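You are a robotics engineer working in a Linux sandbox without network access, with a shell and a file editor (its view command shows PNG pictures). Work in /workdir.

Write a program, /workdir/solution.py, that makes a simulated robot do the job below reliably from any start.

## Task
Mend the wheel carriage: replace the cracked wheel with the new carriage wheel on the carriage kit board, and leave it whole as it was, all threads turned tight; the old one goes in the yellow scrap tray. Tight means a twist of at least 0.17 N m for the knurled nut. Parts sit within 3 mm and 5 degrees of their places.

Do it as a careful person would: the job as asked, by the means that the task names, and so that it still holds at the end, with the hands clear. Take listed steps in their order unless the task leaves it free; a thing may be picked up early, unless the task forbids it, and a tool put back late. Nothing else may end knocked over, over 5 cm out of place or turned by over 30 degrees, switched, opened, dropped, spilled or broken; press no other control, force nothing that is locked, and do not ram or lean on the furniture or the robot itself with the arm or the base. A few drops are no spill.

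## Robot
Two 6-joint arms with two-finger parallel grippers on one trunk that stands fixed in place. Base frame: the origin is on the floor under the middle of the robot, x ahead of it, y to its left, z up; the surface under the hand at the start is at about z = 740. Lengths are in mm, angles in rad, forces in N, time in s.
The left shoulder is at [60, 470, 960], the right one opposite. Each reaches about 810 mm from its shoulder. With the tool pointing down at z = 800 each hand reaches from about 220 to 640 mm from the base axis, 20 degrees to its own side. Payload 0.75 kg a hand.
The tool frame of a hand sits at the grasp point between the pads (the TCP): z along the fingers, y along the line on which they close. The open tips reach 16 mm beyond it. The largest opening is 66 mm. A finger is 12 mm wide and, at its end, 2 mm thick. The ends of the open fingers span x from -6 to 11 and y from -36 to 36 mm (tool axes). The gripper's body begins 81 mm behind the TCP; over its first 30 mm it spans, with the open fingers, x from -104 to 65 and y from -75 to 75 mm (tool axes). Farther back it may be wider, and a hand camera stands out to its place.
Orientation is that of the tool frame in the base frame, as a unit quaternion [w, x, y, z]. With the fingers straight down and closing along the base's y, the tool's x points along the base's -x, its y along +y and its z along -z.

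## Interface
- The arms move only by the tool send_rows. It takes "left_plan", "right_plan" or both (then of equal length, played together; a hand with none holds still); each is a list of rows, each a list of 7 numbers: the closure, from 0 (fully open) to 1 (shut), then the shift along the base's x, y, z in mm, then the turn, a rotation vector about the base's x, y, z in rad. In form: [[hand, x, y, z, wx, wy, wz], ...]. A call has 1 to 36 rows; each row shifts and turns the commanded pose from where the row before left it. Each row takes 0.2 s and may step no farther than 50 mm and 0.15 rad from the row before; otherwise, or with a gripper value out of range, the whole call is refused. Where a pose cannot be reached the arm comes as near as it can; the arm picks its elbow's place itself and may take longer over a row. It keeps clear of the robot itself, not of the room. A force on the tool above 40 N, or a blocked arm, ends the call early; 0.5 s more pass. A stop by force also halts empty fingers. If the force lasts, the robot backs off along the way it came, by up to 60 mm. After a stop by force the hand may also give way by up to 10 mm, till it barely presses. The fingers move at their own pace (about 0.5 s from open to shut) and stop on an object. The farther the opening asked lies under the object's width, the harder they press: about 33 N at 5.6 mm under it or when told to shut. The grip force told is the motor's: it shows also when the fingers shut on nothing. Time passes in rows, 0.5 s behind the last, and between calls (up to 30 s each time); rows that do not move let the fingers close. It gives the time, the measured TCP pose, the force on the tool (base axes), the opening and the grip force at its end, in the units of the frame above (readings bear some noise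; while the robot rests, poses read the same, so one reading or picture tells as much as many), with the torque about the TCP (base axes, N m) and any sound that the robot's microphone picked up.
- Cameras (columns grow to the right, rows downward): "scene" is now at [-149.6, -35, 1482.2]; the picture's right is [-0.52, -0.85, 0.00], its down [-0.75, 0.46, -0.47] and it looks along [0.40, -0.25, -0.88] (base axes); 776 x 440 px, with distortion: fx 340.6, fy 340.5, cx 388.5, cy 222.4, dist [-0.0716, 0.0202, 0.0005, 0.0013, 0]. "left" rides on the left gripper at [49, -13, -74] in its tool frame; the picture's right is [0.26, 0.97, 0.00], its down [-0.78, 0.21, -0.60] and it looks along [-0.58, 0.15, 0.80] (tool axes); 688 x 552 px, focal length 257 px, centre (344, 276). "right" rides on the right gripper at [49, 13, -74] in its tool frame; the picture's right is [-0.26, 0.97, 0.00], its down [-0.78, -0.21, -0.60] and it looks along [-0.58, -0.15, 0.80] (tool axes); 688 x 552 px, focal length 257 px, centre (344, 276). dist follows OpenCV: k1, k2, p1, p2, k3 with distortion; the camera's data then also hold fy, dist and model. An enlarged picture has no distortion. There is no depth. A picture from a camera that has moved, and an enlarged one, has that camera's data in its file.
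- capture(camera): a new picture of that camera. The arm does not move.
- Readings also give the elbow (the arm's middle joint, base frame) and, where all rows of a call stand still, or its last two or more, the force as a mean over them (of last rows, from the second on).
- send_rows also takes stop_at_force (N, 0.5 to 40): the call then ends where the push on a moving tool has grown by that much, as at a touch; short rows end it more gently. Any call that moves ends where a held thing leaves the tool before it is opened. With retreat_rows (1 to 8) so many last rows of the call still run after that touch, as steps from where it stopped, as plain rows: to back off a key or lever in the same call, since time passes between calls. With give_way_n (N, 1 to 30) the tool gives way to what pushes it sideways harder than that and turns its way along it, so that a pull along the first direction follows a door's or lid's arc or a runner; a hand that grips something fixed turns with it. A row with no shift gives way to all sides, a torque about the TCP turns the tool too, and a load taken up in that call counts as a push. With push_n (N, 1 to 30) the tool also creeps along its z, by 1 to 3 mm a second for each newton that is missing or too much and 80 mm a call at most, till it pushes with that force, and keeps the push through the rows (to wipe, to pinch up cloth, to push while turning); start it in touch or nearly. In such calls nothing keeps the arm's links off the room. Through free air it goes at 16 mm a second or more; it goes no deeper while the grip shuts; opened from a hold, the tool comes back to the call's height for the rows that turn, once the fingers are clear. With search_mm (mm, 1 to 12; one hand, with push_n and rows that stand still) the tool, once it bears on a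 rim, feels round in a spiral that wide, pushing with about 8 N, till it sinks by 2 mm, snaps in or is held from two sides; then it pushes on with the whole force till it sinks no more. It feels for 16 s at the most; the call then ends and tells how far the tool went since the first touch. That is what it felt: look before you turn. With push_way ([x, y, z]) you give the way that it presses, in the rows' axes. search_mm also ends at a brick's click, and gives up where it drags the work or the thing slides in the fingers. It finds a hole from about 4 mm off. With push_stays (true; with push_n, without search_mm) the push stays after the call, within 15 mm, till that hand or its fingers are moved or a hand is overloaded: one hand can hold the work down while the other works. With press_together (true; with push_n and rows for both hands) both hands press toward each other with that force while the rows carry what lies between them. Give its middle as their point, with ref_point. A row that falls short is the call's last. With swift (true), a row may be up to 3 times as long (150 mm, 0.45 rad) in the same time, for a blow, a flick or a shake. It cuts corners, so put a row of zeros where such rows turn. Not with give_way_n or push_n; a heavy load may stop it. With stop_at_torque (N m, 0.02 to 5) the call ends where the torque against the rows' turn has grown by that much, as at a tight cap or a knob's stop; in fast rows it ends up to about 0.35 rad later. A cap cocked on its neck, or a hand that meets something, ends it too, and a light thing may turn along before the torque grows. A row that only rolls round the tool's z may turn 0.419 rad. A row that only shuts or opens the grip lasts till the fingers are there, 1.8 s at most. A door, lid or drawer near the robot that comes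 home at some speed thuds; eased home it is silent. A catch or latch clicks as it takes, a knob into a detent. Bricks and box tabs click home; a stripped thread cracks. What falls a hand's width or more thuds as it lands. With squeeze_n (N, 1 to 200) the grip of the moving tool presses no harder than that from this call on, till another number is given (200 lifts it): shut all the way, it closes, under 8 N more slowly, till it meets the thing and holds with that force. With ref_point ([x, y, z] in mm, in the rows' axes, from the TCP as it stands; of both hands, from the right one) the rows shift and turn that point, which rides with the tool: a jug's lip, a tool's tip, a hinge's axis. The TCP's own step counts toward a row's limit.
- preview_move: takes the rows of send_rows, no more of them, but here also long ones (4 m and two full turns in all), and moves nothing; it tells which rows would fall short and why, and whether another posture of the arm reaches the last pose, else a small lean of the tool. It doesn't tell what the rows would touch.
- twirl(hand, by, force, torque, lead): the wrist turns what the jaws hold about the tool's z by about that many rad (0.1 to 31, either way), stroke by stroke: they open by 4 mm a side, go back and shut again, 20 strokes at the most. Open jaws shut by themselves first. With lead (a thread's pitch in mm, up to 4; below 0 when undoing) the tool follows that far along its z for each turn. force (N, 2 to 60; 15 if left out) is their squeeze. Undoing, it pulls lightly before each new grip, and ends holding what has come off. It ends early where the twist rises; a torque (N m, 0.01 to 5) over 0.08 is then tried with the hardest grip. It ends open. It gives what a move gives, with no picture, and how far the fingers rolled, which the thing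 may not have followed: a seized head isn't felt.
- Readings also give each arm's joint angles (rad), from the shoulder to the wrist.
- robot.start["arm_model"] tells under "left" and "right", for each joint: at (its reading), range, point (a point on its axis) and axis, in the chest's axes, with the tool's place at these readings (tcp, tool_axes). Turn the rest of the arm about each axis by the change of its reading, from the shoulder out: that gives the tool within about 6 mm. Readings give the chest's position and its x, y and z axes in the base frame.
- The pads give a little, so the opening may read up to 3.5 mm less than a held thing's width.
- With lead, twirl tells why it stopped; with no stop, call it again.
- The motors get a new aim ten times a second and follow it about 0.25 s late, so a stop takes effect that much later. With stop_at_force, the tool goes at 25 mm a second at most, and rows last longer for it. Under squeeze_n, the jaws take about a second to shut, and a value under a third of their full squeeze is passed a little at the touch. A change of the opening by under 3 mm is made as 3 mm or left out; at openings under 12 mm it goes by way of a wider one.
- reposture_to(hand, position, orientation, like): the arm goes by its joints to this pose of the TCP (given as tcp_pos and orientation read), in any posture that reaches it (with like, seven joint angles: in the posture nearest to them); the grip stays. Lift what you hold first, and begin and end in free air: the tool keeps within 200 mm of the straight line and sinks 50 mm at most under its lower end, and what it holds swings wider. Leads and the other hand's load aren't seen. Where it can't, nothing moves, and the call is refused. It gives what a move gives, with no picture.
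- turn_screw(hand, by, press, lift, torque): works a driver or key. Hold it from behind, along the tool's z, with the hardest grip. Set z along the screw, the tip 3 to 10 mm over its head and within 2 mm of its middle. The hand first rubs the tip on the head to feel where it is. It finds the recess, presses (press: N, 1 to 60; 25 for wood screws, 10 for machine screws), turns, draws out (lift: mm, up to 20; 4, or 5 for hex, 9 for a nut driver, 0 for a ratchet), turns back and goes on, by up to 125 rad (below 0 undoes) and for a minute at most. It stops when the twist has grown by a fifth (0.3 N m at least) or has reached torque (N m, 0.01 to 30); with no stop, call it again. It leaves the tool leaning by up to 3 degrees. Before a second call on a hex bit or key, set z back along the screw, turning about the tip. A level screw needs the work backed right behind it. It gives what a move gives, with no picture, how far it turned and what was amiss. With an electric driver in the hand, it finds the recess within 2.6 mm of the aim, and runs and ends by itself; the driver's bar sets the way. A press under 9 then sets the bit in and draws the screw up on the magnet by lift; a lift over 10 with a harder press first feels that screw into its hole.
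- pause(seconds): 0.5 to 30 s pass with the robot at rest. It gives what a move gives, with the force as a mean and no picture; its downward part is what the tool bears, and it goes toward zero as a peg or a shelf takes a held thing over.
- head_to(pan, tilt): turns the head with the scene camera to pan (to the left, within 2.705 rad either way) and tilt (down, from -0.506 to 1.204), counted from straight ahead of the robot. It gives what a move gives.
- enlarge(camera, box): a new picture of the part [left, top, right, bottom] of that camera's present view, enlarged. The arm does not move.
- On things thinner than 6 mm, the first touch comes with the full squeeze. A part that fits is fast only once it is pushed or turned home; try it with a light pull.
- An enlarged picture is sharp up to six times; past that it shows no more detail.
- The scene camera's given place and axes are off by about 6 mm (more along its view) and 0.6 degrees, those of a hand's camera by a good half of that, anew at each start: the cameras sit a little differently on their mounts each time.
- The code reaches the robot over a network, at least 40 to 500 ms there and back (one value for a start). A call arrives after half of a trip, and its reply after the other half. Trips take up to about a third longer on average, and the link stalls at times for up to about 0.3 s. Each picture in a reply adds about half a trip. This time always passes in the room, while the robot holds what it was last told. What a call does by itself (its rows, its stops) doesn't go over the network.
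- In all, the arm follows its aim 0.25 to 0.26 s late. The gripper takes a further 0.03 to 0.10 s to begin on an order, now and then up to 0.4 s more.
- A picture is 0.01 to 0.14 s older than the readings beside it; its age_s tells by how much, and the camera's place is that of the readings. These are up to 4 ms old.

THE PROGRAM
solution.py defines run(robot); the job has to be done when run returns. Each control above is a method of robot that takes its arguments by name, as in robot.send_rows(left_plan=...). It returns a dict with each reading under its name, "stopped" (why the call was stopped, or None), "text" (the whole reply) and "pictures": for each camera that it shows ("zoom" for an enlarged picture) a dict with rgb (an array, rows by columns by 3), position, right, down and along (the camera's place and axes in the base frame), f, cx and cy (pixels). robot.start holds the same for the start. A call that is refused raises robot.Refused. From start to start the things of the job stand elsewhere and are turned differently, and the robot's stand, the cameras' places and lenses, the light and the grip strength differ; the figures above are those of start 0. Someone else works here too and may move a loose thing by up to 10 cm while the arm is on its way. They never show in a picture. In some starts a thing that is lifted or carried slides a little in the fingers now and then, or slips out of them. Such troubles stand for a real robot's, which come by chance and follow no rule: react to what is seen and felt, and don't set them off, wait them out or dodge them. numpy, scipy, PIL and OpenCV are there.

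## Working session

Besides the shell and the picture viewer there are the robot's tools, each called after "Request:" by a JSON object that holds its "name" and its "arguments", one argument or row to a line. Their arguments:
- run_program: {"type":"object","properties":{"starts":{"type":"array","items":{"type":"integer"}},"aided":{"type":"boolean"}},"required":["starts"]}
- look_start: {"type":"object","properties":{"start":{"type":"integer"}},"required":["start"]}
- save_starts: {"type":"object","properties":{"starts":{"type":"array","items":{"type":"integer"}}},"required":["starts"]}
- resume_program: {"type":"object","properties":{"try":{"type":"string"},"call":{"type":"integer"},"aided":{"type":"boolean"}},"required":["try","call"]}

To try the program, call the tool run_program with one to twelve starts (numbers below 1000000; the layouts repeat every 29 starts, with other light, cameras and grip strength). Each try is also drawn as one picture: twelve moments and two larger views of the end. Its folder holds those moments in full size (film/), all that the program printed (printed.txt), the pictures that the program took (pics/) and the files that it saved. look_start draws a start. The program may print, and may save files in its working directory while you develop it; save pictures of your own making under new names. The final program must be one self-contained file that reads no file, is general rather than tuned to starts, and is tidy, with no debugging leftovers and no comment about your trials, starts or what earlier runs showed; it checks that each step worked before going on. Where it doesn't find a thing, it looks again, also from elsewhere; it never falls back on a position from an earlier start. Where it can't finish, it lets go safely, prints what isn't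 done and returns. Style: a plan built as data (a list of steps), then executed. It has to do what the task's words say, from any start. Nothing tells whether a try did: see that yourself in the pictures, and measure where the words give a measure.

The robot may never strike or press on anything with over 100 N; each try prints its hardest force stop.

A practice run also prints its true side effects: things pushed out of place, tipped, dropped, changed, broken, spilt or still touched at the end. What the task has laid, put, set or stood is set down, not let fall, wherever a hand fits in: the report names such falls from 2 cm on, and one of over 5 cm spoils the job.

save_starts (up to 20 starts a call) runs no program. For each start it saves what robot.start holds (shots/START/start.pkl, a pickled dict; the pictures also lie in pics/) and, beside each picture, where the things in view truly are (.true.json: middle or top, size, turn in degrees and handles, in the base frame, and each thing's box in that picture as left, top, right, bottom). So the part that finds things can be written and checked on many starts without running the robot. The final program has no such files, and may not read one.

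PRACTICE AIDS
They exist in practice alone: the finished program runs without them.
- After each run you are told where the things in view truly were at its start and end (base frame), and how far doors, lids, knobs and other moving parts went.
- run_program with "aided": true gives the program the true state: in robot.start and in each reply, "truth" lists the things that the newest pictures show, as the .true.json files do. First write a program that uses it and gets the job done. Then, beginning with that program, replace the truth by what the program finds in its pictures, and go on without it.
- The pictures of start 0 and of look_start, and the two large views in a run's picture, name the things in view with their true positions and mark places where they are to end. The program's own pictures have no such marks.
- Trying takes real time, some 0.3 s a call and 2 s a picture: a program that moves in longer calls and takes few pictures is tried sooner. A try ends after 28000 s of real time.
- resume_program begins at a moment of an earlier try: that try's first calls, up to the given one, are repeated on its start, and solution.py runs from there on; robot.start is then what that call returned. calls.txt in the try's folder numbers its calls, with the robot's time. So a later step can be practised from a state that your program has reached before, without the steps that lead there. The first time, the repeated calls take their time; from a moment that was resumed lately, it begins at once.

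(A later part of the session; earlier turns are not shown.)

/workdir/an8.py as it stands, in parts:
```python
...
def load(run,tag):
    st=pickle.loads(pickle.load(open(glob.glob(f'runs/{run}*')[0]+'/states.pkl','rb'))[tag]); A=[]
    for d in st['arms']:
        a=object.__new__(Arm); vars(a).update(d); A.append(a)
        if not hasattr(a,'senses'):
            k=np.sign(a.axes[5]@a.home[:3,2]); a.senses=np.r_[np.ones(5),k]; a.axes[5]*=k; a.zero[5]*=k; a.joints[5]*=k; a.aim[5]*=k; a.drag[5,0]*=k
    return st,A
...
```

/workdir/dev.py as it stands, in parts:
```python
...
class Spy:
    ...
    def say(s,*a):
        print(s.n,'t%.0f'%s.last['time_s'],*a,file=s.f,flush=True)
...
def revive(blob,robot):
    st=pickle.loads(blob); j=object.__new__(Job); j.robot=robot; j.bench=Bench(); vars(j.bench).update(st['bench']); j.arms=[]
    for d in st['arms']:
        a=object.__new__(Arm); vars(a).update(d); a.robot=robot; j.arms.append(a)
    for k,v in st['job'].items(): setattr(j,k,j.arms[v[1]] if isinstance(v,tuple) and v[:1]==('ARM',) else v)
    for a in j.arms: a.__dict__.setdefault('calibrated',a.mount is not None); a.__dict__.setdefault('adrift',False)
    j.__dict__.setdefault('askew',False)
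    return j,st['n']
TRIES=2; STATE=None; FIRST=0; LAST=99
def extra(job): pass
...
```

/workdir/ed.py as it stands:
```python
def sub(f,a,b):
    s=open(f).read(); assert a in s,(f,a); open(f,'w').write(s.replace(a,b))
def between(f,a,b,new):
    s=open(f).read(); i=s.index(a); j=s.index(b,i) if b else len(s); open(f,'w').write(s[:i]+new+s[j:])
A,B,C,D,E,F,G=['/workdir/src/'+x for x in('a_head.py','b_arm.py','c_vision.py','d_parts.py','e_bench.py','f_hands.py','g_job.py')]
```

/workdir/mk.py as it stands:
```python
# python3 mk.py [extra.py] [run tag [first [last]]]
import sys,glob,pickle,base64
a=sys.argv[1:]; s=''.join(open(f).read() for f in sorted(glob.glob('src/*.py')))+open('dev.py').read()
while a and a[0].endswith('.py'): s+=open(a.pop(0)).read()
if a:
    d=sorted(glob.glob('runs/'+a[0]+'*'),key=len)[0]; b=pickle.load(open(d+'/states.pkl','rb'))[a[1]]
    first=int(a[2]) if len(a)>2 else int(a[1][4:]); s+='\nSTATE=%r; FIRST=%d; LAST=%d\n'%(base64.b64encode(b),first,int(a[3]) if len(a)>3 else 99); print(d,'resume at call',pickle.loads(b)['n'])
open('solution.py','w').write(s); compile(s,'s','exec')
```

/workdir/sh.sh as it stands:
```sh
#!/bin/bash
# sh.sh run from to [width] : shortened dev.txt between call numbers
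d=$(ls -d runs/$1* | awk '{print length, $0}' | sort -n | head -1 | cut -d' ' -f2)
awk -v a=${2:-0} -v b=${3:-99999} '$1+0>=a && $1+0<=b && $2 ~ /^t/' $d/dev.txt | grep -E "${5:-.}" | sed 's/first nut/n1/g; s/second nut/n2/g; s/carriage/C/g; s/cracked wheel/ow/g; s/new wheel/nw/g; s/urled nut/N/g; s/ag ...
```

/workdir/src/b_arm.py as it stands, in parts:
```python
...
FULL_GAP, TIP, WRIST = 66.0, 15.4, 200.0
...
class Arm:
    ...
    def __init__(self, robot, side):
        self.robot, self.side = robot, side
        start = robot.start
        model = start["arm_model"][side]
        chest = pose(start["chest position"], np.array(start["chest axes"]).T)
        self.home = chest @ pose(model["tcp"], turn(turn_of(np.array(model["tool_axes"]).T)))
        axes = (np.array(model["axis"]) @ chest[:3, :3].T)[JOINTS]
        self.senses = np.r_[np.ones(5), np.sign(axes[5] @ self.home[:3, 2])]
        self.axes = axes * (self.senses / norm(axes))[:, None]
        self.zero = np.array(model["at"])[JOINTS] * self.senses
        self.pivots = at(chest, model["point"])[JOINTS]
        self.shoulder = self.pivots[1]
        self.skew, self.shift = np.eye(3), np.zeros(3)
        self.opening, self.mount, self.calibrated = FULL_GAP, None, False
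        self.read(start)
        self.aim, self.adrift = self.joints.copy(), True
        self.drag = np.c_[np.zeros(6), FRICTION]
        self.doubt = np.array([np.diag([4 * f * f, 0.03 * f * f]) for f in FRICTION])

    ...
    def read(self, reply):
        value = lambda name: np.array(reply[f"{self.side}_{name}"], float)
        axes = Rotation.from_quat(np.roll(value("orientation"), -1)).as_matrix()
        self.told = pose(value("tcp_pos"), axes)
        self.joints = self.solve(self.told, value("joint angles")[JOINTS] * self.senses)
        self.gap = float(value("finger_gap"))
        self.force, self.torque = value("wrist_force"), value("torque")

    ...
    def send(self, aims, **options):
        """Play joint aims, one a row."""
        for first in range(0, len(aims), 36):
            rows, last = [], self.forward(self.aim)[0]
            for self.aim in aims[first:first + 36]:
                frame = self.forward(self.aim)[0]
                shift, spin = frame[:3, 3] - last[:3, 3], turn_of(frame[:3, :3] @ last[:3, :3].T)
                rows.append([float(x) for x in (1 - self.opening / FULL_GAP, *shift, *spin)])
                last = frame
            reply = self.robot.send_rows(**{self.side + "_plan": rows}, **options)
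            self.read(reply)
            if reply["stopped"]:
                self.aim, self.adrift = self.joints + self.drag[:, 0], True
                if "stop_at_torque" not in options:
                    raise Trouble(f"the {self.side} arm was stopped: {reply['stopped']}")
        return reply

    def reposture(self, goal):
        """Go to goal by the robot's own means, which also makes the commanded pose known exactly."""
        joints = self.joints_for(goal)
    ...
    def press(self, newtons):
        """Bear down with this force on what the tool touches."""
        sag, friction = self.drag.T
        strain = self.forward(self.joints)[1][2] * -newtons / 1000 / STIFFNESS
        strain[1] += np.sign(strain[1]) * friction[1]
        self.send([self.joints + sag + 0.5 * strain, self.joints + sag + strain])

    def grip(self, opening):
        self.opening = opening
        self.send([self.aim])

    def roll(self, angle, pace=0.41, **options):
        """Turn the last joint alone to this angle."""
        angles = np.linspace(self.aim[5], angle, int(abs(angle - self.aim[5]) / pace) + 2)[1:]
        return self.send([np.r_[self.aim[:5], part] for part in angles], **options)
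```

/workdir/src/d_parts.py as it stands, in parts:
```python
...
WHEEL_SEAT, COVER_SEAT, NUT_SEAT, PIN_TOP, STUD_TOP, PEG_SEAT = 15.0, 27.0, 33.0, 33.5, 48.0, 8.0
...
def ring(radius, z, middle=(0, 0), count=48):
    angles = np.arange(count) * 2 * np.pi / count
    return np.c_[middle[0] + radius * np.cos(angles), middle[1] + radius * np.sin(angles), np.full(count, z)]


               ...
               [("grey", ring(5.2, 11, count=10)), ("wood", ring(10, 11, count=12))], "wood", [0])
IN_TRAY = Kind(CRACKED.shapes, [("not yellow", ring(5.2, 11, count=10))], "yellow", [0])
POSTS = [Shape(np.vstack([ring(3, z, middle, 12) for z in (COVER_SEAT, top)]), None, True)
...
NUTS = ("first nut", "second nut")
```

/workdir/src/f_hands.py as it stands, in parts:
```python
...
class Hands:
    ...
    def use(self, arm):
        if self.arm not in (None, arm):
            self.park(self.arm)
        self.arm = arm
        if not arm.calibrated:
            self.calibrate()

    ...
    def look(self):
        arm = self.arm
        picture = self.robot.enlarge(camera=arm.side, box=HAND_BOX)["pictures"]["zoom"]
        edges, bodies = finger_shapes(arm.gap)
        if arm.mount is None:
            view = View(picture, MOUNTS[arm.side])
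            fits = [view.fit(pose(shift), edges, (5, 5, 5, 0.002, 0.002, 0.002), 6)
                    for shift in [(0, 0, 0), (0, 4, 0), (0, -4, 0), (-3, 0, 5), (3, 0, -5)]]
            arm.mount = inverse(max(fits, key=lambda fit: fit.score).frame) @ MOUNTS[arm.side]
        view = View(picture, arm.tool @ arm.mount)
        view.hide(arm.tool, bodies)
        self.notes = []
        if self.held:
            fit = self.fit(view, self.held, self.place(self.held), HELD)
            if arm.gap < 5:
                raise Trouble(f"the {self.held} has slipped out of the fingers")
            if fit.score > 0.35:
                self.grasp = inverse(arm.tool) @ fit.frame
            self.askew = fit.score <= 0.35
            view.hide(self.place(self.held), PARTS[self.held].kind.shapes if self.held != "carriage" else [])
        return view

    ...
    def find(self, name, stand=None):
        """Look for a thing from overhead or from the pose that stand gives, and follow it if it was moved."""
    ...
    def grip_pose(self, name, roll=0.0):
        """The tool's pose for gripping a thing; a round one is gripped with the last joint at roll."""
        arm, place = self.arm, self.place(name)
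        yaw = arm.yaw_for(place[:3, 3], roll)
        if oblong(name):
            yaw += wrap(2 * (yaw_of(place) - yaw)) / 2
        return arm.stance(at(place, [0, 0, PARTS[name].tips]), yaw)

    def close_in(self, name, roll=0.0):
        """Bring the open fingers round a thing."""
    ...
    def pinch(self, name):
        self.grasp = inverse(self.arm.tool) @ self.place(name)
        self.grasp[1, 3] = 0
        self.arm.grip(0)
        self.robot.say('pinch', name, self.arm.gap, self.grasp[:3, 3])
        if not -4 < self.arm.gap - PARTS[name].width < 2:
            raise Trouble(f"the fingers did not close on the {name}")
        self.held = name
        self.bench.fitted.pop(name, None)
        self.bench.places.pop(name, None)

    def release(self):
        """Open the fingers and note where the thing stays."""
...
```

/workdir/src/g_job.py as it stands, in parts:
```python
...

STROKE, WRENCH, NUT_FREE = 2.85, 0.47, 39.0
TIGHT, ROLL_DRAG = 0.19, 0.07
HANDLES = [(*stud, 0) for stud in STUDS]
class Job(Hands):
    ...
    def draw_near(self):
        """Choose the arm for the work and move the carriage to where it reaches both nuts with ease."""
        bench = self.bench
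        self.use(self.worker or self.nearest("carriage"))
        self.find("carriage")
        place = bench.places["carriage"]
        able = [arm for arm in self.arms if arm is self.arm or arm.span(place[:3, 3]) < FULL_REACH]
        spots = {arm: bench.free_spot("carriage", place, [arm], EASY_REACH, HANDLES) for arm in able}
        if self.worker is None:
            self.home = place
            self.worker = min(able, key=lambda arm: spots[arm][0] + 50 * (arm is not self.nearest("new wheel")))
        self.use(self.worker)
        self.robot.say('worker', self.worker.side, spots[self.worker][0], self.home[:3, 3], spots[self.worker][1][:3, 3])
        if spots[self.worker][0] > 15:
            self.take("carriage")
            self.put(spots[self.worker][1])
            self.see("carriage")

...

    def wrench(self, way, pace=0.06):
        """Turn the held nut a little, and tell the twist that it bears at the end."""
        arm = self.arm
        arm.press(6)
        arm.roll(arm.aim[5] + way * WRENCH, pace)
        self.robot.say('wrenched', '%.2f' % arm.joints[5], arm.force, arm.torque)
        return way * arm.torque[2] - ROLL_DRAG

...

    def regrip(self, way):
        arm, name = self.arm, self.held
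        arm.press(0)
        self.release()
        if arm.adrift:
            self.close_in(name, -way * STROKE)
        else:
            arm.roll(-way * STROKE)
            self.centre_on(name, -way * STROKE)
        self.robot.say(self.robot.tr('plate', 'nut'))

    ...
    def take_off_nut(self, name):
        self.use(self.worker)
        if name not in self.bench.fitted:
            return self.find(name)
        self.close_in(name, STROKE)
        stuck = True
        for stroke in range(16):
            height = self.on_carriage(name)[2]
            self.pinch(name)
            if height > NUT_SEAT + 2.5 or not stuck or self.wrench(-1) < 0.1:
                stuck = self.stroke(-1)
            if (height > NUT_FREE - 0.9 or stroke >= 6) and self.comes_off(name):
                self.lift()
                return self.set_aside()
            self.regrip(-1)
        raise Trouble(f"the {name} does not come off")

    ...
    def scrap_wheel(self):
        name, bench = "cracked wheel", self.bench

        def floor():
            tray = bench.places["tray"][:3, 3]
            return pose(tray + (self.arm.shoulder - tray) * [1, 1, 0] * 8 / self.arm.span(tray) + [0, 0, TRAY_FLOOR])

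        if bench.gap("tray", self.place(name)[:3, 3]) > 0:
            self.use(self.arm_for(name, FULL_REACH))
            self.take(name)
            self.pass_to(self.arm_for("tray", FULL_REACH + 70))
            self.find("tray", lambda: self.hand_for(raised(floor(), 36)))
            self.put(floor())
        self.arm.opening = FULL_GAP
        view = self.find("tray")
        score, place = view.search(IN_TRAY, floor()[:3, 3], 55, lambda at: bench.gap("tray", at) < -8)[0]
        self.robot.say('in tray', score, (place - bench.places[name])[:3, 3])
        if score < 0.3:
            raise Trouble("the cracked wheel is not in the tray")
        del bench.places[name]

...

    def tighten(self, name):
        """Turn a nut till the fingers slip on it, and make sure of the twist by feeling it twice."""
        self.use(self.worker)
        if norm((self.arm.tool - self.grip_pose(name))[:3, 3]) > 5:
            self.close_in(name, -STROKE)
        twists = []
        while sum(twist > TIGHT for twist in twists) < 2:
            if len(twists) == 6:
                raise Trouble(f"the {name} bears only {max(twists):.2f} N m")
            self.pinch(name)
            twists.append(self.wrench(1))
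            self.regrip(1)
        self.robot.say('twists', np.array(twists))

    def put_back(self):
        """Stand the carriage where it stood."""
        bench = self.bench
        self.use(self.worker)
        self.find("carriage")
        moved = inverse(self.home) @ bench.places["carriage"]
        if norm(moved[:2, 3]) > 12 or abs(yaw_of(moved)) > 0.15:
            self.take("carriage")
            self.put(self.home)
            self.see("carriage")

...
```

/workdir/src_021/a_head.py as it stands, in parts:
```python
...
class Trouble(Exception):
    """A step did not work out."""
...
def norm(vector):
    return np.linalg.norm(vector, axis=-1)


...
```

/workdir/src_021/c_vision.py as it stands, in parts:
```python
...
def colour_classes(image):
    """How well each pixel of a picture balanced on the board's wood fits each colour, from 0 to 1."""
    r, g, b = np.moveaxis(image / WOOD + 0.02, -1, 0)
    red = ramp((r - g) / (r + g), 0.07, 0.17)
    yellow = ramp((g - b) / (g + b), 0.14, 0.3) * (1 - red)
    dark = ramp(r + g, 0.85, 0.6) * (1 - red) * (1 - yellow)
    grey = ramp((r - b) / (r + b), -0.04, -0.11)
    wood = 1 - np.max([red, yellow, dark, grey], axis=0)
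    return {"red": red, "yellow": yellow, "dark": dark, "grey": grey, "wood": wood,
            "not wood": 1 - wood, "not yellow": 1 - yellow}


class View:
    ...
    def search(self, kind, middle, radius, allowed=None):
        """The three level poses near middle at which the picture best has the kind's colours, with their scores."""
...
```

```bash
cd /workdir; python3 - <<'E'
from ed import *
sub(C,'"not yellow": 1 - yellow}','"not yellow": 1 - yellow, "not grey": 1 - grey}')
sub(D,'[("not yellow", ring(5.2, 11, count=10))], "yellow", [0])','CRACKED.colours[:1], "not grey", [0])')
sub(B,'''            if reply["stopped"]:
''','''            if self.load and abs(self.gap - self.load) > 3:
                self.adrift = True
                raise Trouble("what the fingers held has slipped")
            if reply["stopped"]:
''')
sub(B,'''            if self.load and abs(self.gap - self.load) > 3:
                self.adrift = True
                raise Trouble("what the fingers held has slipped")
            if reply["stopped"]:
                self.aim, self.adrift = self.joints + self.drag[:, 0], True
                if "stop_at_torque" not in options:
                    raise Trouble(f"the {self.side} arm was stopped: {reply['stopped']}")
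''','''            if reply["stopped"]:
                self.aim, self.adrift = self.joints + self.drag[:, 0], True
            if self.held_gap and abs(self.gap - self.held_gap) > 3:
                self.held_gap = None
                raise Trouble("what the fingers held has slipped")
            if reply["stopped"] and "stop_at_torque" not in options:
                raise Trouble(f"the {self.side} arm was stopped: {reply['stopped']}")
''')
sub(B,'self.opening, self.mount, self.calibrated = FULL_GAP, None, False','self.opening, self.held_gap, self.mount, self.calibrated = FULL_GAP, None, None, False')
sub(B,'''        self.opening = opening
        self.send([self.aim])
''','''        self.opening, self.held_gap = opening, None
        self.send([self.aim])
''')
sub(F,'''        self.held = name
''','''        self.held, self.arm.held_gap = name, self.arm.gap
''')
sub(F,'''            if arm.gap < 5:
                raise Trouble(f"the {self.held} has slipped out of the fingers")
''','')
between(G,'    def wrench(','    def regrip(','''    def wrench(self, way, **options):
        """Turn the held nut a little and slowly, with the carriage pressed on the board so that it stays."""
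        arm = self.arm
        arm.press(6)
        stopped = arm.roll(arm.aim[5] + way * WRENCH, 0.06, **options)["stopped"]
        self.robot.say('wrenched', '%.2f' % arm.joints[5], arm.force, arm.torque, options, bool(stopped))
        return bool(stopped)

    def stroke(self, way, warily=False):
        """Turn the held nut as far as the wrist goes; tell whether it stuck."""
        arm = self.arm
        arm.press(7 if warily else 3)
        stopped = arm.roll(way * STROKE, 0.16 if warily else 0.41, stop_at_torque=0.12)["stopped"]
        self.robot.say('rolled', '%.2f' % arm.joints[5], arm.force, arm.torque)
        return bool(stopped)

''')
sub(G,'''            if height > NUT_SEAT + 2.5 or not stuck or self.wrench(-1) < 0.1:
                stuck = self.stroke(-1)
''','''            if stuck and height < NUT_SEAT + 2.5:
                self.wrench(-1)
            stuck = self.stroke(-1)
''')
between(G,'    def tighten(','    def put_back(','''    def tighten(self, name):
        """Turn a nut till the fingers slip on it, then prove the twist that it bears."""
        self.use(self.worker)
        if norm((self.arm.tool - self.grip_pose(name))[:3, 3]) > 5:
            self.close_in(name, -STROKE)
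        for _ in range(4):
            for _ in range(2):
                self.pinch(name)
                self.wrench(1)
                self.regrip(1)
            self.pinch(name)
            if self.wrench(1, stop_at_torque=TIGHT):
                self.arm.press(0)
                return self.release()
            self.regrip(1)
        raise Trouble(f"the {name} does not bear {TIGHT} N m")

''')
sub(G,'STROKE, WRENCH, NUT_FREE = 2.85, 0.47, 39.0\nTIGHT, ROLL_DRAG = 0.19, 0.07','STROKE, WRENCH, NUT_FREE, TIGHT = 2.85, 0.47, 39.0, 0.2')
sub(G,'''        self.arm.opening = FULL_GAP
        view = self.find("tray")
''','''        view = self.find("tray")
''')
sub(G,'''        self.arm.opening = FULL_GAP
        self.find("carriage")
        for name in NUTS''','''        self.find("carriage")
        self.arm.grip(FULL_GAP)
        for name in NUTS''')
sub(B,'''        for first in range(0, len(aims), 36):''','''        for first in range(0, len(aims), 36):''')
E
sed -i "s/a.__dict__.setdefault('adrift',False)/a.__dict__.setdefault('adrift',False); a.__dict__.setdefault('held_gap',None)/" dev.py
cat > e31.py <<'E'

def extra(job):
    arm,name=job.arm,'first nut'; job.use(job.worker); job.close_in(name,-STROKE)
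    for t in (0.17,0.2,0.23,0.26,0.3,0.2,0.23):
        job.pinch(name); job.wrench(1,stop_at_torque=t); job.regrip(1)
E
python3 - <<'E'
import pickle
print([t for t in pickle.load(open('/workdir/runs/025_start16/states.pkl','rb')) if t.startswith('step')])
E
python3 mk.py e31.py 025_start16 step9 9 11; grep -n "len(aims), 36" -A3 src/b_arm.py | head
```

```text
['step0', 'step1', 'step2', 'step3', 'step4', 'step5', 'step6', 'step7', 'step8', 'step9', 'step10', 'step11', 'step12']
runs/025_start16 resume at call 289
90:        for first in range(0, len(aims), 36):
91-            rows, last = [], self.forward(self.aim)[0]
92-            for self.aim in aims[first:first + 36]:
93-                frame = self.forward(self.aim)[0]
```

Request:
{"name": "resume_program", "arguments": {
  "try": "025_start16",
  "call": 289,
  "aided": true
}}

```text
start 16: the program ran to its end; ended at 952 s after 252 calls; force stops 0; side effects: none; picture: runs/026_start16/film.png
truly, at the start (base frame, mm): carriage plate middle [335.0, -125.0, 776.0], turned -80.0 degrees; carriage wheel middle [349.0, -102.0, 772.0], turned -80.0 degrees; carriage wheel middle [356.0, -141.0, 772.0], turned -80.0 degrees; carriage wheel middle [369.0, -252.0, 766.0], turned -89.0 degrees; carriage cover middle [335.0, -125.0, 789.0], turned -80.0 degrees; knurled nut middle [327.0, -78.0, 792.0], turned -80.0 degrees; knurled nut middle [343.0, -172.0, 792.0], turned -80.0 degrees; cracked wheel middle [316.0, -128.0, 772.0], turned -80.0 degrees; yellow scrap tray top [482.0, -238.0, 756.0], turned 64.0 degrees; carriage kit board middle [406.0, -111.0, 752.0], turned -89.0 degrees; scrap tray middle [482.0, -238.0, 765.0], turned 64.0 degrees; leaflet middle [701.0, 57.0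, 873.0], turned -82.0 degrees; microfibre cloth middle [605.0, -609.0, 762.0], its own corners [[598.0, -582.0, 741.0], [566.0, -686.0, 741.0], [697.0, -631.0, 741.0], [665.0, -501.0, 741.0]], 21% lying open
truly, at the end (base frame, mm): carriage plate middle [328.0, -131.0, 776.0], turned -79.0 degrees; carriage wheel middle [342.0, -108.0, 772.0], turned -79.0 degrees; carriage wheel middle [349.0, -147.0, 772.0], turned -79.0 degrees; carriage wheel middle [309.0, -134.0, 772.0], turned -69.0 degrees; carriage cover middle [328.0, -131.0, 789.0], turned -79.0 degrees; knurled nut middle [319.0, -83.0, 792.0], turned 30.0 degrees; knurled nut middle [298.0, -239.0, 759.0], turned -131.0 degrees; cracked wheel middle [475.0, -243.0, 761.0], turned -104.0 degrees; yellow scrap tray top [481.0, -237.0, 756.0], turned 64.0 degrees; carriage kit board middle [406.0, -111.0, 752.0], turned -89.0 degrees; scrap tray middle [481.0, -237.0, 765.0], turned 64.0 degrees; leaflet middle [701.0, 57.0, 873.0], turned -82.0 degrees
294 TROUBLE put the first nut back the first nut is not where it should be
```

```bash
cd /workdir; grep -E "wrenched|rolled|age plate|step|===" runs/026_start16/dev.txt | awk '$1>=350' | sed 's/urled nut/N/g; s/age plate/P/g; s/  */ /g; s/N\[298.*//' | cut -c1-130
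```

```text
351 t586 P[336, -127, 776] y-80.0 t0 N[327, -80, 795] y154.0 t0 
354 t594 rolled 2.84 [ 0.4 -0.6 5.9] [-0.04 0.01 0.08]
361 t605 P[336, -127, 776] y-80.0 t0 N[328, -80, 794] y-171.0 t0 
364 t613 rolled 2.84 [-1.2 0.9 2.1] [ 0.11 -0.23 0.07]
368 t618 P[332, -126, 776] y-84.0 t0 N[327, -78, 793] y-139.0 t0 
371 t626 rolled 2.83 [1.2 1.9 7.1] [-0.04 -0.07 0.06]
375 t631 P[332, -125, 776] y-84.0 t0 N[327, -78, 793] y-103.0 t0 
378 t642 rolled 0.93 [-2.9 -3.6 -0.4] [ 0.18 -0.1 -0.16]
392 t668 P[332, -126, 776] y-83.0 t0 N[326, -78, 792] y39.0 t0 
392 t668 === step 10 tighten the first nut
395 t672 wrenched -2.43 [ 0.1 -1.2 6.6] [0.13 0.07 0.36] {} False
400 t678 P[332, -126, 776] y-83.0 t0 N[326, -78, 792] y30.0 t0 
403 t682 wrenched -2.38 [-2.6 -3.6 8.4] [0.18 0.09 0.41] {} False
408 t687 P[332, -126, 776] y-84.0 t0 N[327, -78, 792] y28.0 t0 
411 t690 wrenched -2.79 [-3.1 -2.5 -0.2] [ 0.17 -0.13 -0.11] {'stop_at_torque': 0.2} True
413 t692 === end
428 t724 wrenched -2.85 [-2.9 -3.6 -0.3] [ 0.1 -0.13 -0.18] {'stop_at_torque': 0.17} True
442 t754 P[331, -127, 776] y-82.0 t0 N[325, -80, 792] y28.0 t0 
445 t757 wrenched -2.82 [-3.4 -2.8 -0.2] [ 0.05 -0.1 -0.15] {'stop_at_torque': 0.2} True
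458 t786 P[331, -127, 776] y-82.0 t0 N[324, -80, 792] y29.0 t0 
461 t789 wrenched -2.79 [-3.4 -2.1 -0.3] [ 0.08 -0.14 -0.13] {'stop_at_torque': 0.23} True
474 t817 P[330, -128, 776] y-81.0 t0 N[322, -81, 792] y30.0 t0 
477 t821 wrenched -2.81 [-3. -3.2 -0.1] [ 0.14 -0.11 -0.08] {'stop_at_torque': 0.26} True
492 t852 P[330, -129, 776] y-80.0 t0 N[321, -81, 792] y31.0 t0 
495 t859 wrenched -2.43 [-1.8 -3.5 1.3] [ 0.32 -0.09 0.05] {'stop_at_torque': 0.3} True
507 t884 P[329, -129, 776] y-80.0 t0 N[321, -81, 792] y30.0 t0 
510 t888 wrenched -2.85 [-3.2 -3.8 0.5] [ 0.05 -0.08 -0.17] {'stop_at_torque': 0.2} True
524 t918 P[329, -130, 776] y-79.0 t0 N[320, -82, 792] y31.0 t0 
527 t922 wrenched -2.75 [-2.9 -2.9 0.1] [ 0.16 -0.13 -0.13] {'stop_at_torque': 0.23} True
541 t952 P[328, -131, 776] y-79.0 t0 N[319, -83, 792] y30.0 t0 
```

```bash
cd /workdir; sed -i 's/TRIES=2;/TRIES=3;/' dev.py; python3 mk.py
cat > sm.sh <<'E'
#!/bin/bash
# sm.sh RUNNO : troubles and stops of each start
for d in runs/$1_start*; do echo "== $d $(tail -1 $d/dev.txt | cut -c1-40)"; grep -E "TROUBLE|EXC|FAILED|TXT" $d/dev.txt | grep -v "torque grew" | sed 's/the commanded pose is now the measured one//; s/  */ /g' | cut -c1-${2:-150} | head -${3:-8}; done
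E
chmod +x sm.sh
```

```text
(no output)
```

Request:
{"name": "run_program", "arguments": {
  "starts": [2,3,4,5,6,7,8,9],
  "aided": true
}}

```text
start 2: the program ran to its end; ended at 1051 s after 575 calls; force stops 0; side effects: none; picture: runs/027_start2/film.png
truly, at the start (base frame, mm): carriage plate middle [373.0, 9.0, 776.0], turned -110.0 degrees; carriage wheel middle [366.0, -149.0, 766.0], turned -88.0 degrees; carriage cover middle [373.0, 9.0, 789.0], turned -110.0 degrees; knurled nut middle [389.0, 54.0, 792.0], turned -110.0 degrees; knurled nut middle [356.0, -37.0, 792.0], turned -110.0 degrees; cracked wheel middle [355.0, 15.0, 772.0], turned -110.0 degrees; yellow scrap tray top [352.0, -234.0, 756.0], turned -62.0 degrees; carriage kit board middle [402.0, -8.0, 752.0], turned -88.0 degrees; scrap tray middle [352.0, -234.0, 765.0], turned -62.0 degrees
truly, at the end (base frame, mm): carriage plate middle [372.0, 5.0, 776.0], turned -109.0 degrees; carriage wheel middle [396.0, 18.0, 772.0], turned -109.0 degrees; carriage wheel middle [383.0, -20.0, 772.0], turned -109.0 degrees; carriage wheel middle [354.0, 12.0, 772.0], turned -76.0 degrees; carriage cover middle [372.0, 5.0, 789.0], turned -109.0 degrees; knurled nut middle [388.0, 51.0, 792.0], turned -31.0 degrees; knurled nut middle [356.0, -40.0, 792.0], turned 8.0 degrees; cracked wheel middle [345.0, -239.0, 761.0], turned -129.0 degrees; yellow scrap tray top [353.0, -234.0, 756.0], turned -62.0 degrees; scrap tray middle [353.0, -234.0, 765.0], turned -62.0 degrees
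425 TROUBLE put the second nut back the second nut is not where it should be

start 3: the program ran to its end; ended at 1073 s after 684 calls; force stops 0; side effects: none; picture: runs/027_start3/film.png
truly, at the start (base frame, mm): carriage plate middle [426.0, 53.0, 776.0], turned -79.0 degrees; carriage wheel middle [374.0, -171.0, 766.0], turned -90.0 degrees; carriage cover middle [426.0, 53.0, 789.0], turned -79.0 degrees; knurled nut middle [417.0, 100.0, 792.0], turned -79.0 degrees; knurled nut middle [436.0, 6.0, 792.0], turned -79.0 degrees; cracked wheel middle [408.0, 49.0, 772.0], turned -79.0 degrees; yellow scrap tray top [283.0, -137.0, 756.0], turned -80.0 degrees; scrap tray middle [283.0, -137.0, 765.0], turned -80.0 degrees; carriage kit board middle [414.0, -31.0, 752.0], turned -90.0 degrees; leaflet middle [676.0, -143.0, 873.0], turned -90.0 degrees
truly, at the end (base frame, mm): carriage plate middle [426.0, 51.0, 776.0], turned -79.0 degrees; carriage wheel middle [407.0, 47.0, 773.0], turned -89.0 degrees; carriage cover middle [426.0, 51.0, 789.0], turned -80.0 degrees; knurled nut middle [417.0, 98.0, 792.0], turned -20.0 degrees; knurled nut middle [434.0, 4.0, 792.0], turned -1.0 degrees; cracked wheel middle [280.0, -142.0, 761.0], turned -73.0 degrees; yellow scrap tray top [283.0, -137.0, 756.0], turned -80.0 degrees; scrap tray middle [283.0, -137.0, 765.0], turned -80.0 degrees
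291 TROUBLE fit the new wheel the new wheel is not where it should be

start 4: the program ran to its end; ended at 1216 s after 648 calls; force stops 0; side effects: none; picture: runs/027_start4/film.png
truly, at the start (base frame, mm): carriage plate middle [391.0, 8.0, 776.0], turned -97.0 degrees; carriage wheel middle [423.0, -231.0, 766.0], turned -87.0 degrees; carriage cover middle [391.0, 8.0, 789.0], turned -97.0 degrees; knurled nut middle [397.0, 56.0, 792.0], turned -97.0 degrees; knurled nut middle [385.0, -40.0, 792.0], turned -97.0 degrees; cracked wheel middle [372.0, 10.0, 772.0], turned -97.0 degrees; yellow scrap tray top [342.0, -153.0, 756.0], turned -90.0 degrees; scrap tray middle [342.0, -153.0, 765.0], turned -90.0 degrees; carriage kit board middle [454.0, -89.0, 752.0], turned -87.0 degrees
truly, at the end (base frame, mm): carriage plate middle [389.0, 10.0, 776.0], turned -97.0 degrees; carriage wheel middle [370.0, 12.0, 772.0], turned -53.0 degrees; carriage cover middle [389.0, 9.0, 789.0], turned -97.0 degrees; knurled nut middle [395.0, 57.0, 792.0], turned -9.0 degrees; knurled nut middle [383.0, -38.0, 792.0], turned 5.0 degrees; cracked wheel middle [338.0, -156.0, 761.0], turned -110.0 degrees; yellow scrap tray top [342.0, -153.0, 756.0], turned -90.0 degrees; scrap tray middle [342.0, -153.0, 765.0], turned -90.0 degrees; carriage kit board middle [454.0, -89.0, 752.0], turned -87.0 degrees
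299 TROUBLE fit the new wheel the new wheel is not where it should be
634 TROUBLE stand the carriage where it stood what the fingers held has slipped

start 5: the program ran to its end; ended at 1054 s after 634 calls; force stops 0; side effects: none; picture: runs/027_start5/film.png
truly, at the start (base frame, mm): carriage plate middle [465.0, 54.0, 776.0], turned -105.0 degrees; carriage wheel middle [413.0, -188.0, 766.0], turned -90.0 degrees; carriage cover middle [465.0, 54.0, 789.0], turned -105.0 degrees; knurled nut middle [477.0, 101.0, 792.0], turned -105.0 degrees; knurled nut middle [452.0, 8.0, 792.0], turned -105.0 degrees; cracked wheel middle [446.0, 59.0, 772.0], turned -105.0 degrees; yellow scrap tray top [538.0, -92.0, 756.0], turned 48.0 degrees; carriage kit board middle [454.0, -48.0, 752.0], turned -90.0 degrees; scrap tray middle [538.0, -92.0, 765.0], turned 48.0 degrees; leaflet middle [738.0, -108.0, 873.0], turned -90.0 degrees
truly, at the end (base frame, mm): carriage plate middle [464.0, 54.0, 776.0], turned -106.0 degrees; carriage wheel middle [446.0, 59.0, 772.0], turned -56.0 degrees; carriage cover middle [464.0, 53.0, 789.0], turned -106.0 degrees; knurled nut middle [477.0, 100.0, 792.0], turned -11.0 degrees; knurled nut middle [451.0, 7.0, 792.0], turned -30.0 degrees; cracked wheel middle [538.0, -92.0, 761.0], turned -130.0 degrees; yellow scrap tray top [538.0, -92.0, 756.0], turned 48.0 degrees
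489 TROUBLE put the second nut back the second nut is not where it should be

start 6: the program ran to its end; ended at 1006 s after 624 calls; force stops 0; side effects: none; picture: runs/027_start6/film.png
truly, at the start (base frame, mm): carriage plate middle [463.0, 82.0, 776.0], turned -116.0 degrees; carriage wheel middle [369.0, -190.0, 766.0], turned -90.0 degrees; carriage cover middle [463.0, 82.0, 789.0], turned -116.0 degrees; knurled nut middle [484.0, 125.0, 792.0], turned -116.0 degrees; knurled nut middle [442.0, 39.0, 792.0], turned -116.0 degrees; cracked wheel middle [446.0, 90.0, 772.0], turned -116.0 degrees; yellow scrap tray top [454.0, -213.0, 756.0], turned -98.0 degrees; carriage kit board middle [409.0, -50.0, 752.0], turned -90.0 degrees; scrap tray middle [454.0, -213.0, 765.0], turned -98.0 degrees; leaflet middle [676.0, -145.0, 873.0], turned -89.0 degrees
truly, at the end (base frame, mm): carriage plate middle [465.0, 81.0, 776.0], turned -115.0 degrees; carriage wheel middle [448.0, 89.0, 772.0], turned -56.0 degrees; carriage cover middle [464.0, 81.0, 789.0], turned -115.0 degrees; knurled nut middle [485.0, 124.0, 792.0], turned -7.0 degrees; knurled nut middle [444.0, 38.0, 792.0], turned -8.0 degrees; cracked wheel middle [450.0, -215.0, 761.0], turned -150.0 degrees; yellow scrap tray top [454.0, -213.0, 756.0], turned -98.0 degrees; scrap tray middle [454.0, -213.0, 765.0], turned -98.0 degrees
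231 TROUBLE put the cracked wheel in the scrap tray the cracked wheel is not where it was

start 7: the program ran to its end; ended at 966 s after 594 calls; force stops 0; side effects: none; picture: runs/027_start7/film.png
truly, at the start (base frame, mm): carriage plate middle [465.0, -54.0, 776.0], turned -59.0 degrees; carriage wheel middle [366.0, -160.0, 766.0], turned -93.0 degrees; carriage cover middle [465.0, -54.0, 789.0], turned -59.0 degrees; knurled nut middle [439.0, -14.0, 792.0], turned -59.0 degrees; knurled nut middle [490.0, -95.0, 792.0], turned -59.0 degrees; cracked wheel middle [448.0, -64.0, 772.0], turned -59.0 degrees; yellow scrap tray top [304.0, -29.0, 756.0], turned -30.0 degrees; scrap tray middle [304.0, -29.0, 765.0], turned -30.0 degrees; carriage kit board middle [412.0, -22.0, 752.0], turned -93.0 degrees; leaflet middle [709.0, -150.0, 873.0], turned -94.0 degrees
truly, at the end (base frame, mm): carriage plate middle [465.0, -53.0, 776.0], turned -58.0 degrees; carriage wheel middle [448.0, -63.0, 772.0], turned -87.0 degrees; carriage cover middle [464.0, -54.0, 789.0], turned -58.0 degrees; knurled nut middle [439.0, -13.0, 792.0], turned 50.0 degrees; knurled nut middle [490.0, -94.0, 792.0], turned 31.0 degrees; cracked wheel middle [300.0, -35.0, 761.0], turned -47.0 degrees; yellow scrap tray top [304.0, -29.0, 756.0], turned -30.0 degrees; scrap tray middle [304.0, -29.0, 765.0], turned -30.0 degrees

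start 8: the program ran to its end; ended at 920 s after 508 calls; force stops 0; side effects: none; picture: runs/027_start8/film.png
truly, at the start (base frame, mm): carriage plate middle [373.0, -61.0, 776.0], turned -46.0 degrees; carriage wheel middle [372.0, -34.0, 772.0], turned -46.0 degrees; carriage wheel middle [374.0, -160.0, 766.0], turned -86.0 degrees; carriage cover middle [373.0, -61.0, 789.0], turned -46.0 degrees; knurled nut middle [339.0, -27.0, 792.0], turned -46.0 degrees; knurled nut middle [406.0, -96.0, 792.0], turned -46.0 degrees; cracked wheel middle [359.0, -74.0, 772.0], turned -46.0 degrees; yellow scrap tray top [353.0, -248.0, 756.0], turned -14.0 degrees; scrap tray middle [353.0, -248.0, 765.0], turned -14.0 degrees; carriage kit board middle [405.0, -17.0, 752.0], turned -86.0 degrees; leaflet middle [723.0, -77.0, 873.0], turned -95.0 degrees
truly, at the end (base frame, mm): carriage plate middle [366.0, -70.0, 776.0], turned -50.0 degrees; carriage wheel middle [367.0, -43.0, 772.0], turned -50.0 degrees; carriage wheel middle [352.0, -82.0, 772.0], turned -81.0 degrees; carriage cover middle [367.0, -69.0, 789.0], turned -50.0 degrees; knurled nut middle [335.0, -33.0, 792.0], turned 49.0 degrees; knurled nut middle [397.0, -106.0, 792.0], turned 40.0 degrees; cracked wheel middle [346.0, -254.0, 761.0], turned -63.0 degrees; yellow scrap tray top [353.0, -248.0, 756.0], turned -14.0 degrees; scrap tray middle [353.0, -248.0, 765.0], turned -14.0 degrees

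start 9: the program ran to its end; ended at 1089 s after 656 calls; force stops 0; side effects: none; picture: runs/027_start9/film.png
truly, at the start (base frame, mm): carriage plate middle [442.0, 41.0, 776.0], turned -97.0 degrees; carriage wheel middle [347.0, -220.0, 766.0], turned -91.0 degrees; carriage cover middle [442.0, 41.0, 789.0], turned -97.0 degrees; knurled nut middle [448.0, 88.0, 792.0], turned -97.0 degrees; knurled nut middle [437.0, -7.0, 792.0], turned -97.0 degrees; cracked wheel middle [424.0, 43.0, 772.0], turned -97.0 degrees; yellow scrap tray top [428.0, -216.0, 756.0], turned -122.0 degrees; carriage kit board middle [390.0, -81.0, 752.0], turned -91.0 degrees; scrap tray middle [428.0, -216.0, 765.0], turned -122.0 degrees; leaflet middle [694.0, 32.0, 873.0], turned -84.0 degrees
truly, at the end (base frame, mm): carriage plate middle [441.0, 40.0, 776.0], turned -97.0 degrees; carriage wheel middle [423.0, 42.0, 772.0], turned -53.0 degrees; carriage cover middle [442.0, 39.0, 789.0], turned -97.0 degrees; knurled nut middle [447.0, 87.0, 792.0], turned 25.0 degrees; knurled nut middle [435.0, -8.0, 792.0], turned -4.0 degrees; cracked wheel middle [421.0, -222.0, 761.0], turned -137.0 degrees; yellow scrap tray top [428.0, -216.0, 756.0], turned -122.0 degrees; scrap tray middle [428.0, -216.0, 765.0], turned -122.0 degrees; carriage kit board middle [391.0, -81.0, 752.0], turned -91.0 degrees
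```

```bash
cd /workdir; cp solution.py sol_027.py; cp -r src src_027; ./sm.sh 027; cat > tt.py <<'E'
# tt.py RUN n [names] : truth of named things at the looks around call n
import sys,glob,pickle
d=sorted(glob.glob(f'runs/{sys.argv[1]}*'),key=len)[0]; n=int(sys.argv[2]); last=None
for e in pickle.load(open(d+'/log.pkl','rb')):
    if n-14<=e['n']<=n+12 and e['call']=='enlarge':
        x=[([int(v) for v in t['centre']],t['yaw'],t['tilt']) for t in e.get('truth',[]) if 'centre' in t and any(k in t['name'] for k in sys.argv[3:])]
        if x!=last: print('  ',e['n'],x)
        last=x
E
for a in "2 425 nut" "3 291 carriage wheel" "4 299 carriage wheel" "5 489 nut" "6 231 cracked" "4 634 plate"; do set -- $a; echo $a; python3 tt.py 027_start$1 $2 "$3${4:+ $4}" | cut -c1-170; done
```

```text
== runs/027_start2 575 t1051 === end
425 t771 see FAILED second nut 0.00/0 [0. 0. 0.] [0. 0. 0.]
425 t771 TROUBLE the second nut is not where it should be
== runs/027_start3 684 t1073 === end
291 t482 see FAILED new wheel 0.03/3 [-2.23 0.65 -0.09] [-0. -0. -0.1]
291 t482 TROUBLE the new wheel is not where it should be
== runs/027_start4 648 t1216 === end
299 t580 see FAILED new wheel 0.00/0 [0. 0. 0.] [0. 0. 0.]
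299 t580 TROUBLE the new wheel is not where it should be
634 t1194 TXT send_rows stopped in row 5 (left hand): the held thing left the tool; 
634 t1194 TROUBLE what the fingers held has slipped
== runs/027_start5 634 t1054 === end
489 t811 see FAILED second nut 0.00/0 [0. 0. 0.] [0. 0. 0.]
489 t811 TROUBLE the second nut is not where it should be
== runs/027_start6 624 t1006 === end
231 t384 TROUBLE the cracked wheel is not where it was
== runs/027_start7 594 t966 === end
== runs/027_start8 508 t920 === end
== runs/027_start9 656 t1089 === end
2 425 nut
   411 [([338, 0, 792], -32.0, 0), ([297, -157, 759], -151.0, 0)]
   425 [([338, 0, 792], -32.0, 0), ([370, -121, 759], -149.0, 0)]
3 291 carriage wheel
   277 [([373, -172, 795], -90.0, 0)]
   279 [([343, -40, 766], -77.0, 0)]
   288 [([391, 83, 772], -60.0, 0), ([410, 49, 772], -61.0, 0), ([343, -39, 758], -77.0, 0)]
   291 [([300, 18, 758], -78.0, 0)]
   296 [([391, 83, 772], -60.0, 0), ([410, 49, 772], -61.0, 0), ([300, 18, 758], -78.0, 0)]
4 299 carriage wheel
   286 [([397, 86, 772], -97.0, 0), ([392, 46, 772], -98.0, 0), ([345, -32, 791], -64.0, 2)]
   294 [([397, 86, 772], -97.0, 0), ([392, 46, 772], -98.0, 0), ([351, -32, 758], -64.0, 0)]
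   299 [([392, 46, 772], -98.0, 0), ([407, -24, 758], -64.0, 0)]
   304 [([397, 86, 772], -97.0, 0), ([392, 46, 772], -98.0, 0), ([407, -24, 758], -64.0, 0)]
   310 [([407, -24, 758], -64.0, 0)]
5 489 nut
   475 [([448, 143, 792], -11.0, 0), ([360, 115, 759], -153.0, 0)]
   486 [([448, 144, 792], -11.0, 0), ([360, 115, 759], -153.0, 0)]
   489 [([448, 144, 792], -11.0, 0), ([392, 204, 759], -150.0, 0)]
6 231 cracked
   219 [([369, 13, 813], -126.0, 1)]
   227 [([369, 16, 758], -126.0, 0)]
4 634 plate
   620 [([374, 70, 776], -99.0, 0)]
   630 [([372, 72, 777], -99.0, 1)]
   633 [([390, 9, 777], -98.0, 0)]
   640 [([389, 10, 776], -97.0, 0)]
```

```bash
cd /workdir; cat > hs.py <<'E'
# hs.py RUNNO : health summary per start
import sys,glob,pickle,re,numpy as np
for d in sorted(glob.glob(f'runs/{sys.argv[1]}_start*')):
    L=open(d+'/dev.txt').read().split('\n'); log=pickle.load(open(d+'/log.pkl','rb'))
    F=[(round(float(np.linalg.norm(e[s+'_wrist_force']))),e['n']) for e in log if e['call']=='send_rows' for s in('left','right') if s+'_plan' in e['args']]
    sc={}
    for l in L:
        if ' see ' in l and 'FAILED' not in l:
            for k,a,b in re.findall(r'(nut|cover|cracked|new wheel|carriage)(?: wheel)? (\d\.\d\d)/(\d+)',l): sc.setdefault(k[:4],[]).append(float(a))
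    pk={}
    for l in L:
        m=re.search(r'pick (\D+) [\d.]+ \[([^\]]*)\]',l)
        if m: pk.setdefault(m.group(1)[-3:] if 'nut' in m.group(1) else m.group(1)[:4],[]).append(max(map(float,m.group(2).split())))
    miss=[]; c=0
    for l in L:
        if ' miss ' in l: c+=1
        if ' lowered ' in l: miss.append(c); c=0
    yaws=[(int(l.split()[0]),float(m.group(1))) for l in L for m in [re.search(r'age plate\[[^\]]*\] y(\S+)',l)] if m]
    jumps=[(b[0],int(b[1]-a[1])) for a,b in zip(yaws,yaws[1:]) if abs(b[1]-a[1])>4]
    w=''.join('S' if l.endswith('True') else 'x' if 'stop_at' in l else '.' for l in L if 'wrenched' in l)
    print(d[9:],re.search(r'worker (\w+)','\n'.join(L)).group(1),'F',max(F),'see',{k:min(v) for k,v in sc.items()},'pick',{k:min(v) for k,v in pk.items()},'miss',miss,'spin',jumps,w,'str',sum('straighten' in l for l in L))
E
python3 hs.py 027 | tr -d "'" ; ./sh.sh 027_start6 222 240 200 'pick|calib|spot'
```

```text
start2 right F (15, 564) see {carr: 0.45, nut: 0.62, cove: 0.97, crac: 0.66, new : 0.64} pick {carr: 0.8, tray: 1.0, new : 1.0, cove: 1.0, nut: 0.97} miss [8, 3, 3, 3] spin [] ....S..S str 5
start3 left F (15, 582) see {carr: 0.72, nut: 0.54, cove: 0.97, crac: 0.47, new : 0.6} pick {carr: 0.88, crac: 0.95, tray: 0.92, new : 1.0, cove: 1.0, nut: 0.98} miss [2, 4, 5, 6] spin [(134, 12), (142, 5)] ....S..x..S str 8
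start4 left F (14, 460) see {carr: 0.64, nut: 0.61, cove: 0.96, crac: 0.45, new : 0.61} pick {carr: 0.67, crac: 0.99, tray: 0.87, new : 0.96, cove: 1.0, nut: 0.88} miss [2, 2, 2, 3] spin [] ....S..S str 7
start5 left F (14, 247) see {carr: 0.6, nut: 0.57, cove: 0.97, crac: 0.33, new : 0.59} pick {carr: 0.78, tray: 0.98, crac: 0.91, new : 0.98, cove: 1.0, nut: 0.97} miss [12, 4, 3, 2] spin [] ....S..S str 2
start6 left F (14, 438) see {carr: 0.6, nut: 0.71, cove: 0.95, crac: 0.45, new : 0.62} pick {carr: 0.8, tray: 0.87, crac: 0.43, new : 1.0, cove: 1.0, nut: 0.93} miss [3, 2, 4, 3] spin [] ....S..S str 4
start7 right F (13, 526) see {carr: 0.6, nut: 0.72, cove: 0.94, crac: 0.69, new : 0.69} pick {carr: 0.77, tray: 1.0, new : 1.0, cove: 1.0, nut: 1.0} miss [2, 4, 5, 4, 3] spin [] ....S..S str 6
start8 right F (12, 350) see {carr: 0.7, nut: 0.65, cove: 0.97, crac: 0.64, new : 0.63} pick {carr: 0.77, tray: 1.0, new : 1.0, cove: 1.0, nut: 1.0} miss [2, 4, 3, 3] spin [] ....S..S str 7
start9 left F (14, 511) see {carr: 0.64, nut: 0.63, cove: 0.96, crac: 0.39, new : 0.62} pick {carr: 0.78, tray: 0.75, crac: 0.75, new : 1.0, cove: 0.99, nut: 0.88} miss [6, 7, 3, 6, 3] spin [] ....S..S str 9
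227 pick tray 0.77 [1. 1. 1. 1. 1. 1.] 218 [449.36 -224.72 752.44] moved [2. -6.89 0.44] yaw 83.7
229 pick tray 0.94 [0.98 0.98 0.77 0.77 0.76 0.76] 220 [453.11 -226.21 753.48] moved [3.75 -1.5 1.48] yaw 83.6
229 calibrate right tray [2.67 -2.3 -2.26] [0. 0. -0.01] 78.0800870901154 81.04686761881008 [456.34 -220.99 752.01] 81.3552861547493 P[442, 104, 776] y-115.0 t0
231 pick ow 0.45 [0.14 0.43 0.42] 28 [381.56 6.32 750.02] moved [6.86 -13.12 -1.98] yaw 0.2
235 spot tray [('0.82', [447.0, -218.0]), ('0.37', [495.0, -233.0]), ('0.35', [465.0, -170.0])]
235 spot nw [('0.44', [381.0, -197.0]), ('0.04', [369.0, -201.0]), ('0.04', [372.0, -186.0])]
235 spot C [('0.98', [450.0, 100.0]), ('0.54', [426.0, 49.0]), ('0.49', [474.0, 154.0])]
235 spot n1 [('0.90', [480.0, 211.0]), ('0.48', [548.0, -276.0]), ('0.44', [549.0, -363.0])]
235 spot n2 [('0.98', [381.0, 139.0]), ('0.48', [548.0, -276.0]), ('0.43', [549.0, -363.0])]
235 spot cover [('0.71', [375.0, 199.0]), ('0.38', [333.0, 181.0]), ('0.32', [348.0, 139.0])]
235 spot ow [('0.50', [381.0, 10.0]), ('0.49', [543.0, -368.0]), ('0.48', [542.0, -272.0])]
238 pick ow 0.44 [0.96 0.39 0.35] 65 [376.36 18.44 751.16] moved [1.66 -1.01 -0.84] yaw -123.4
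```

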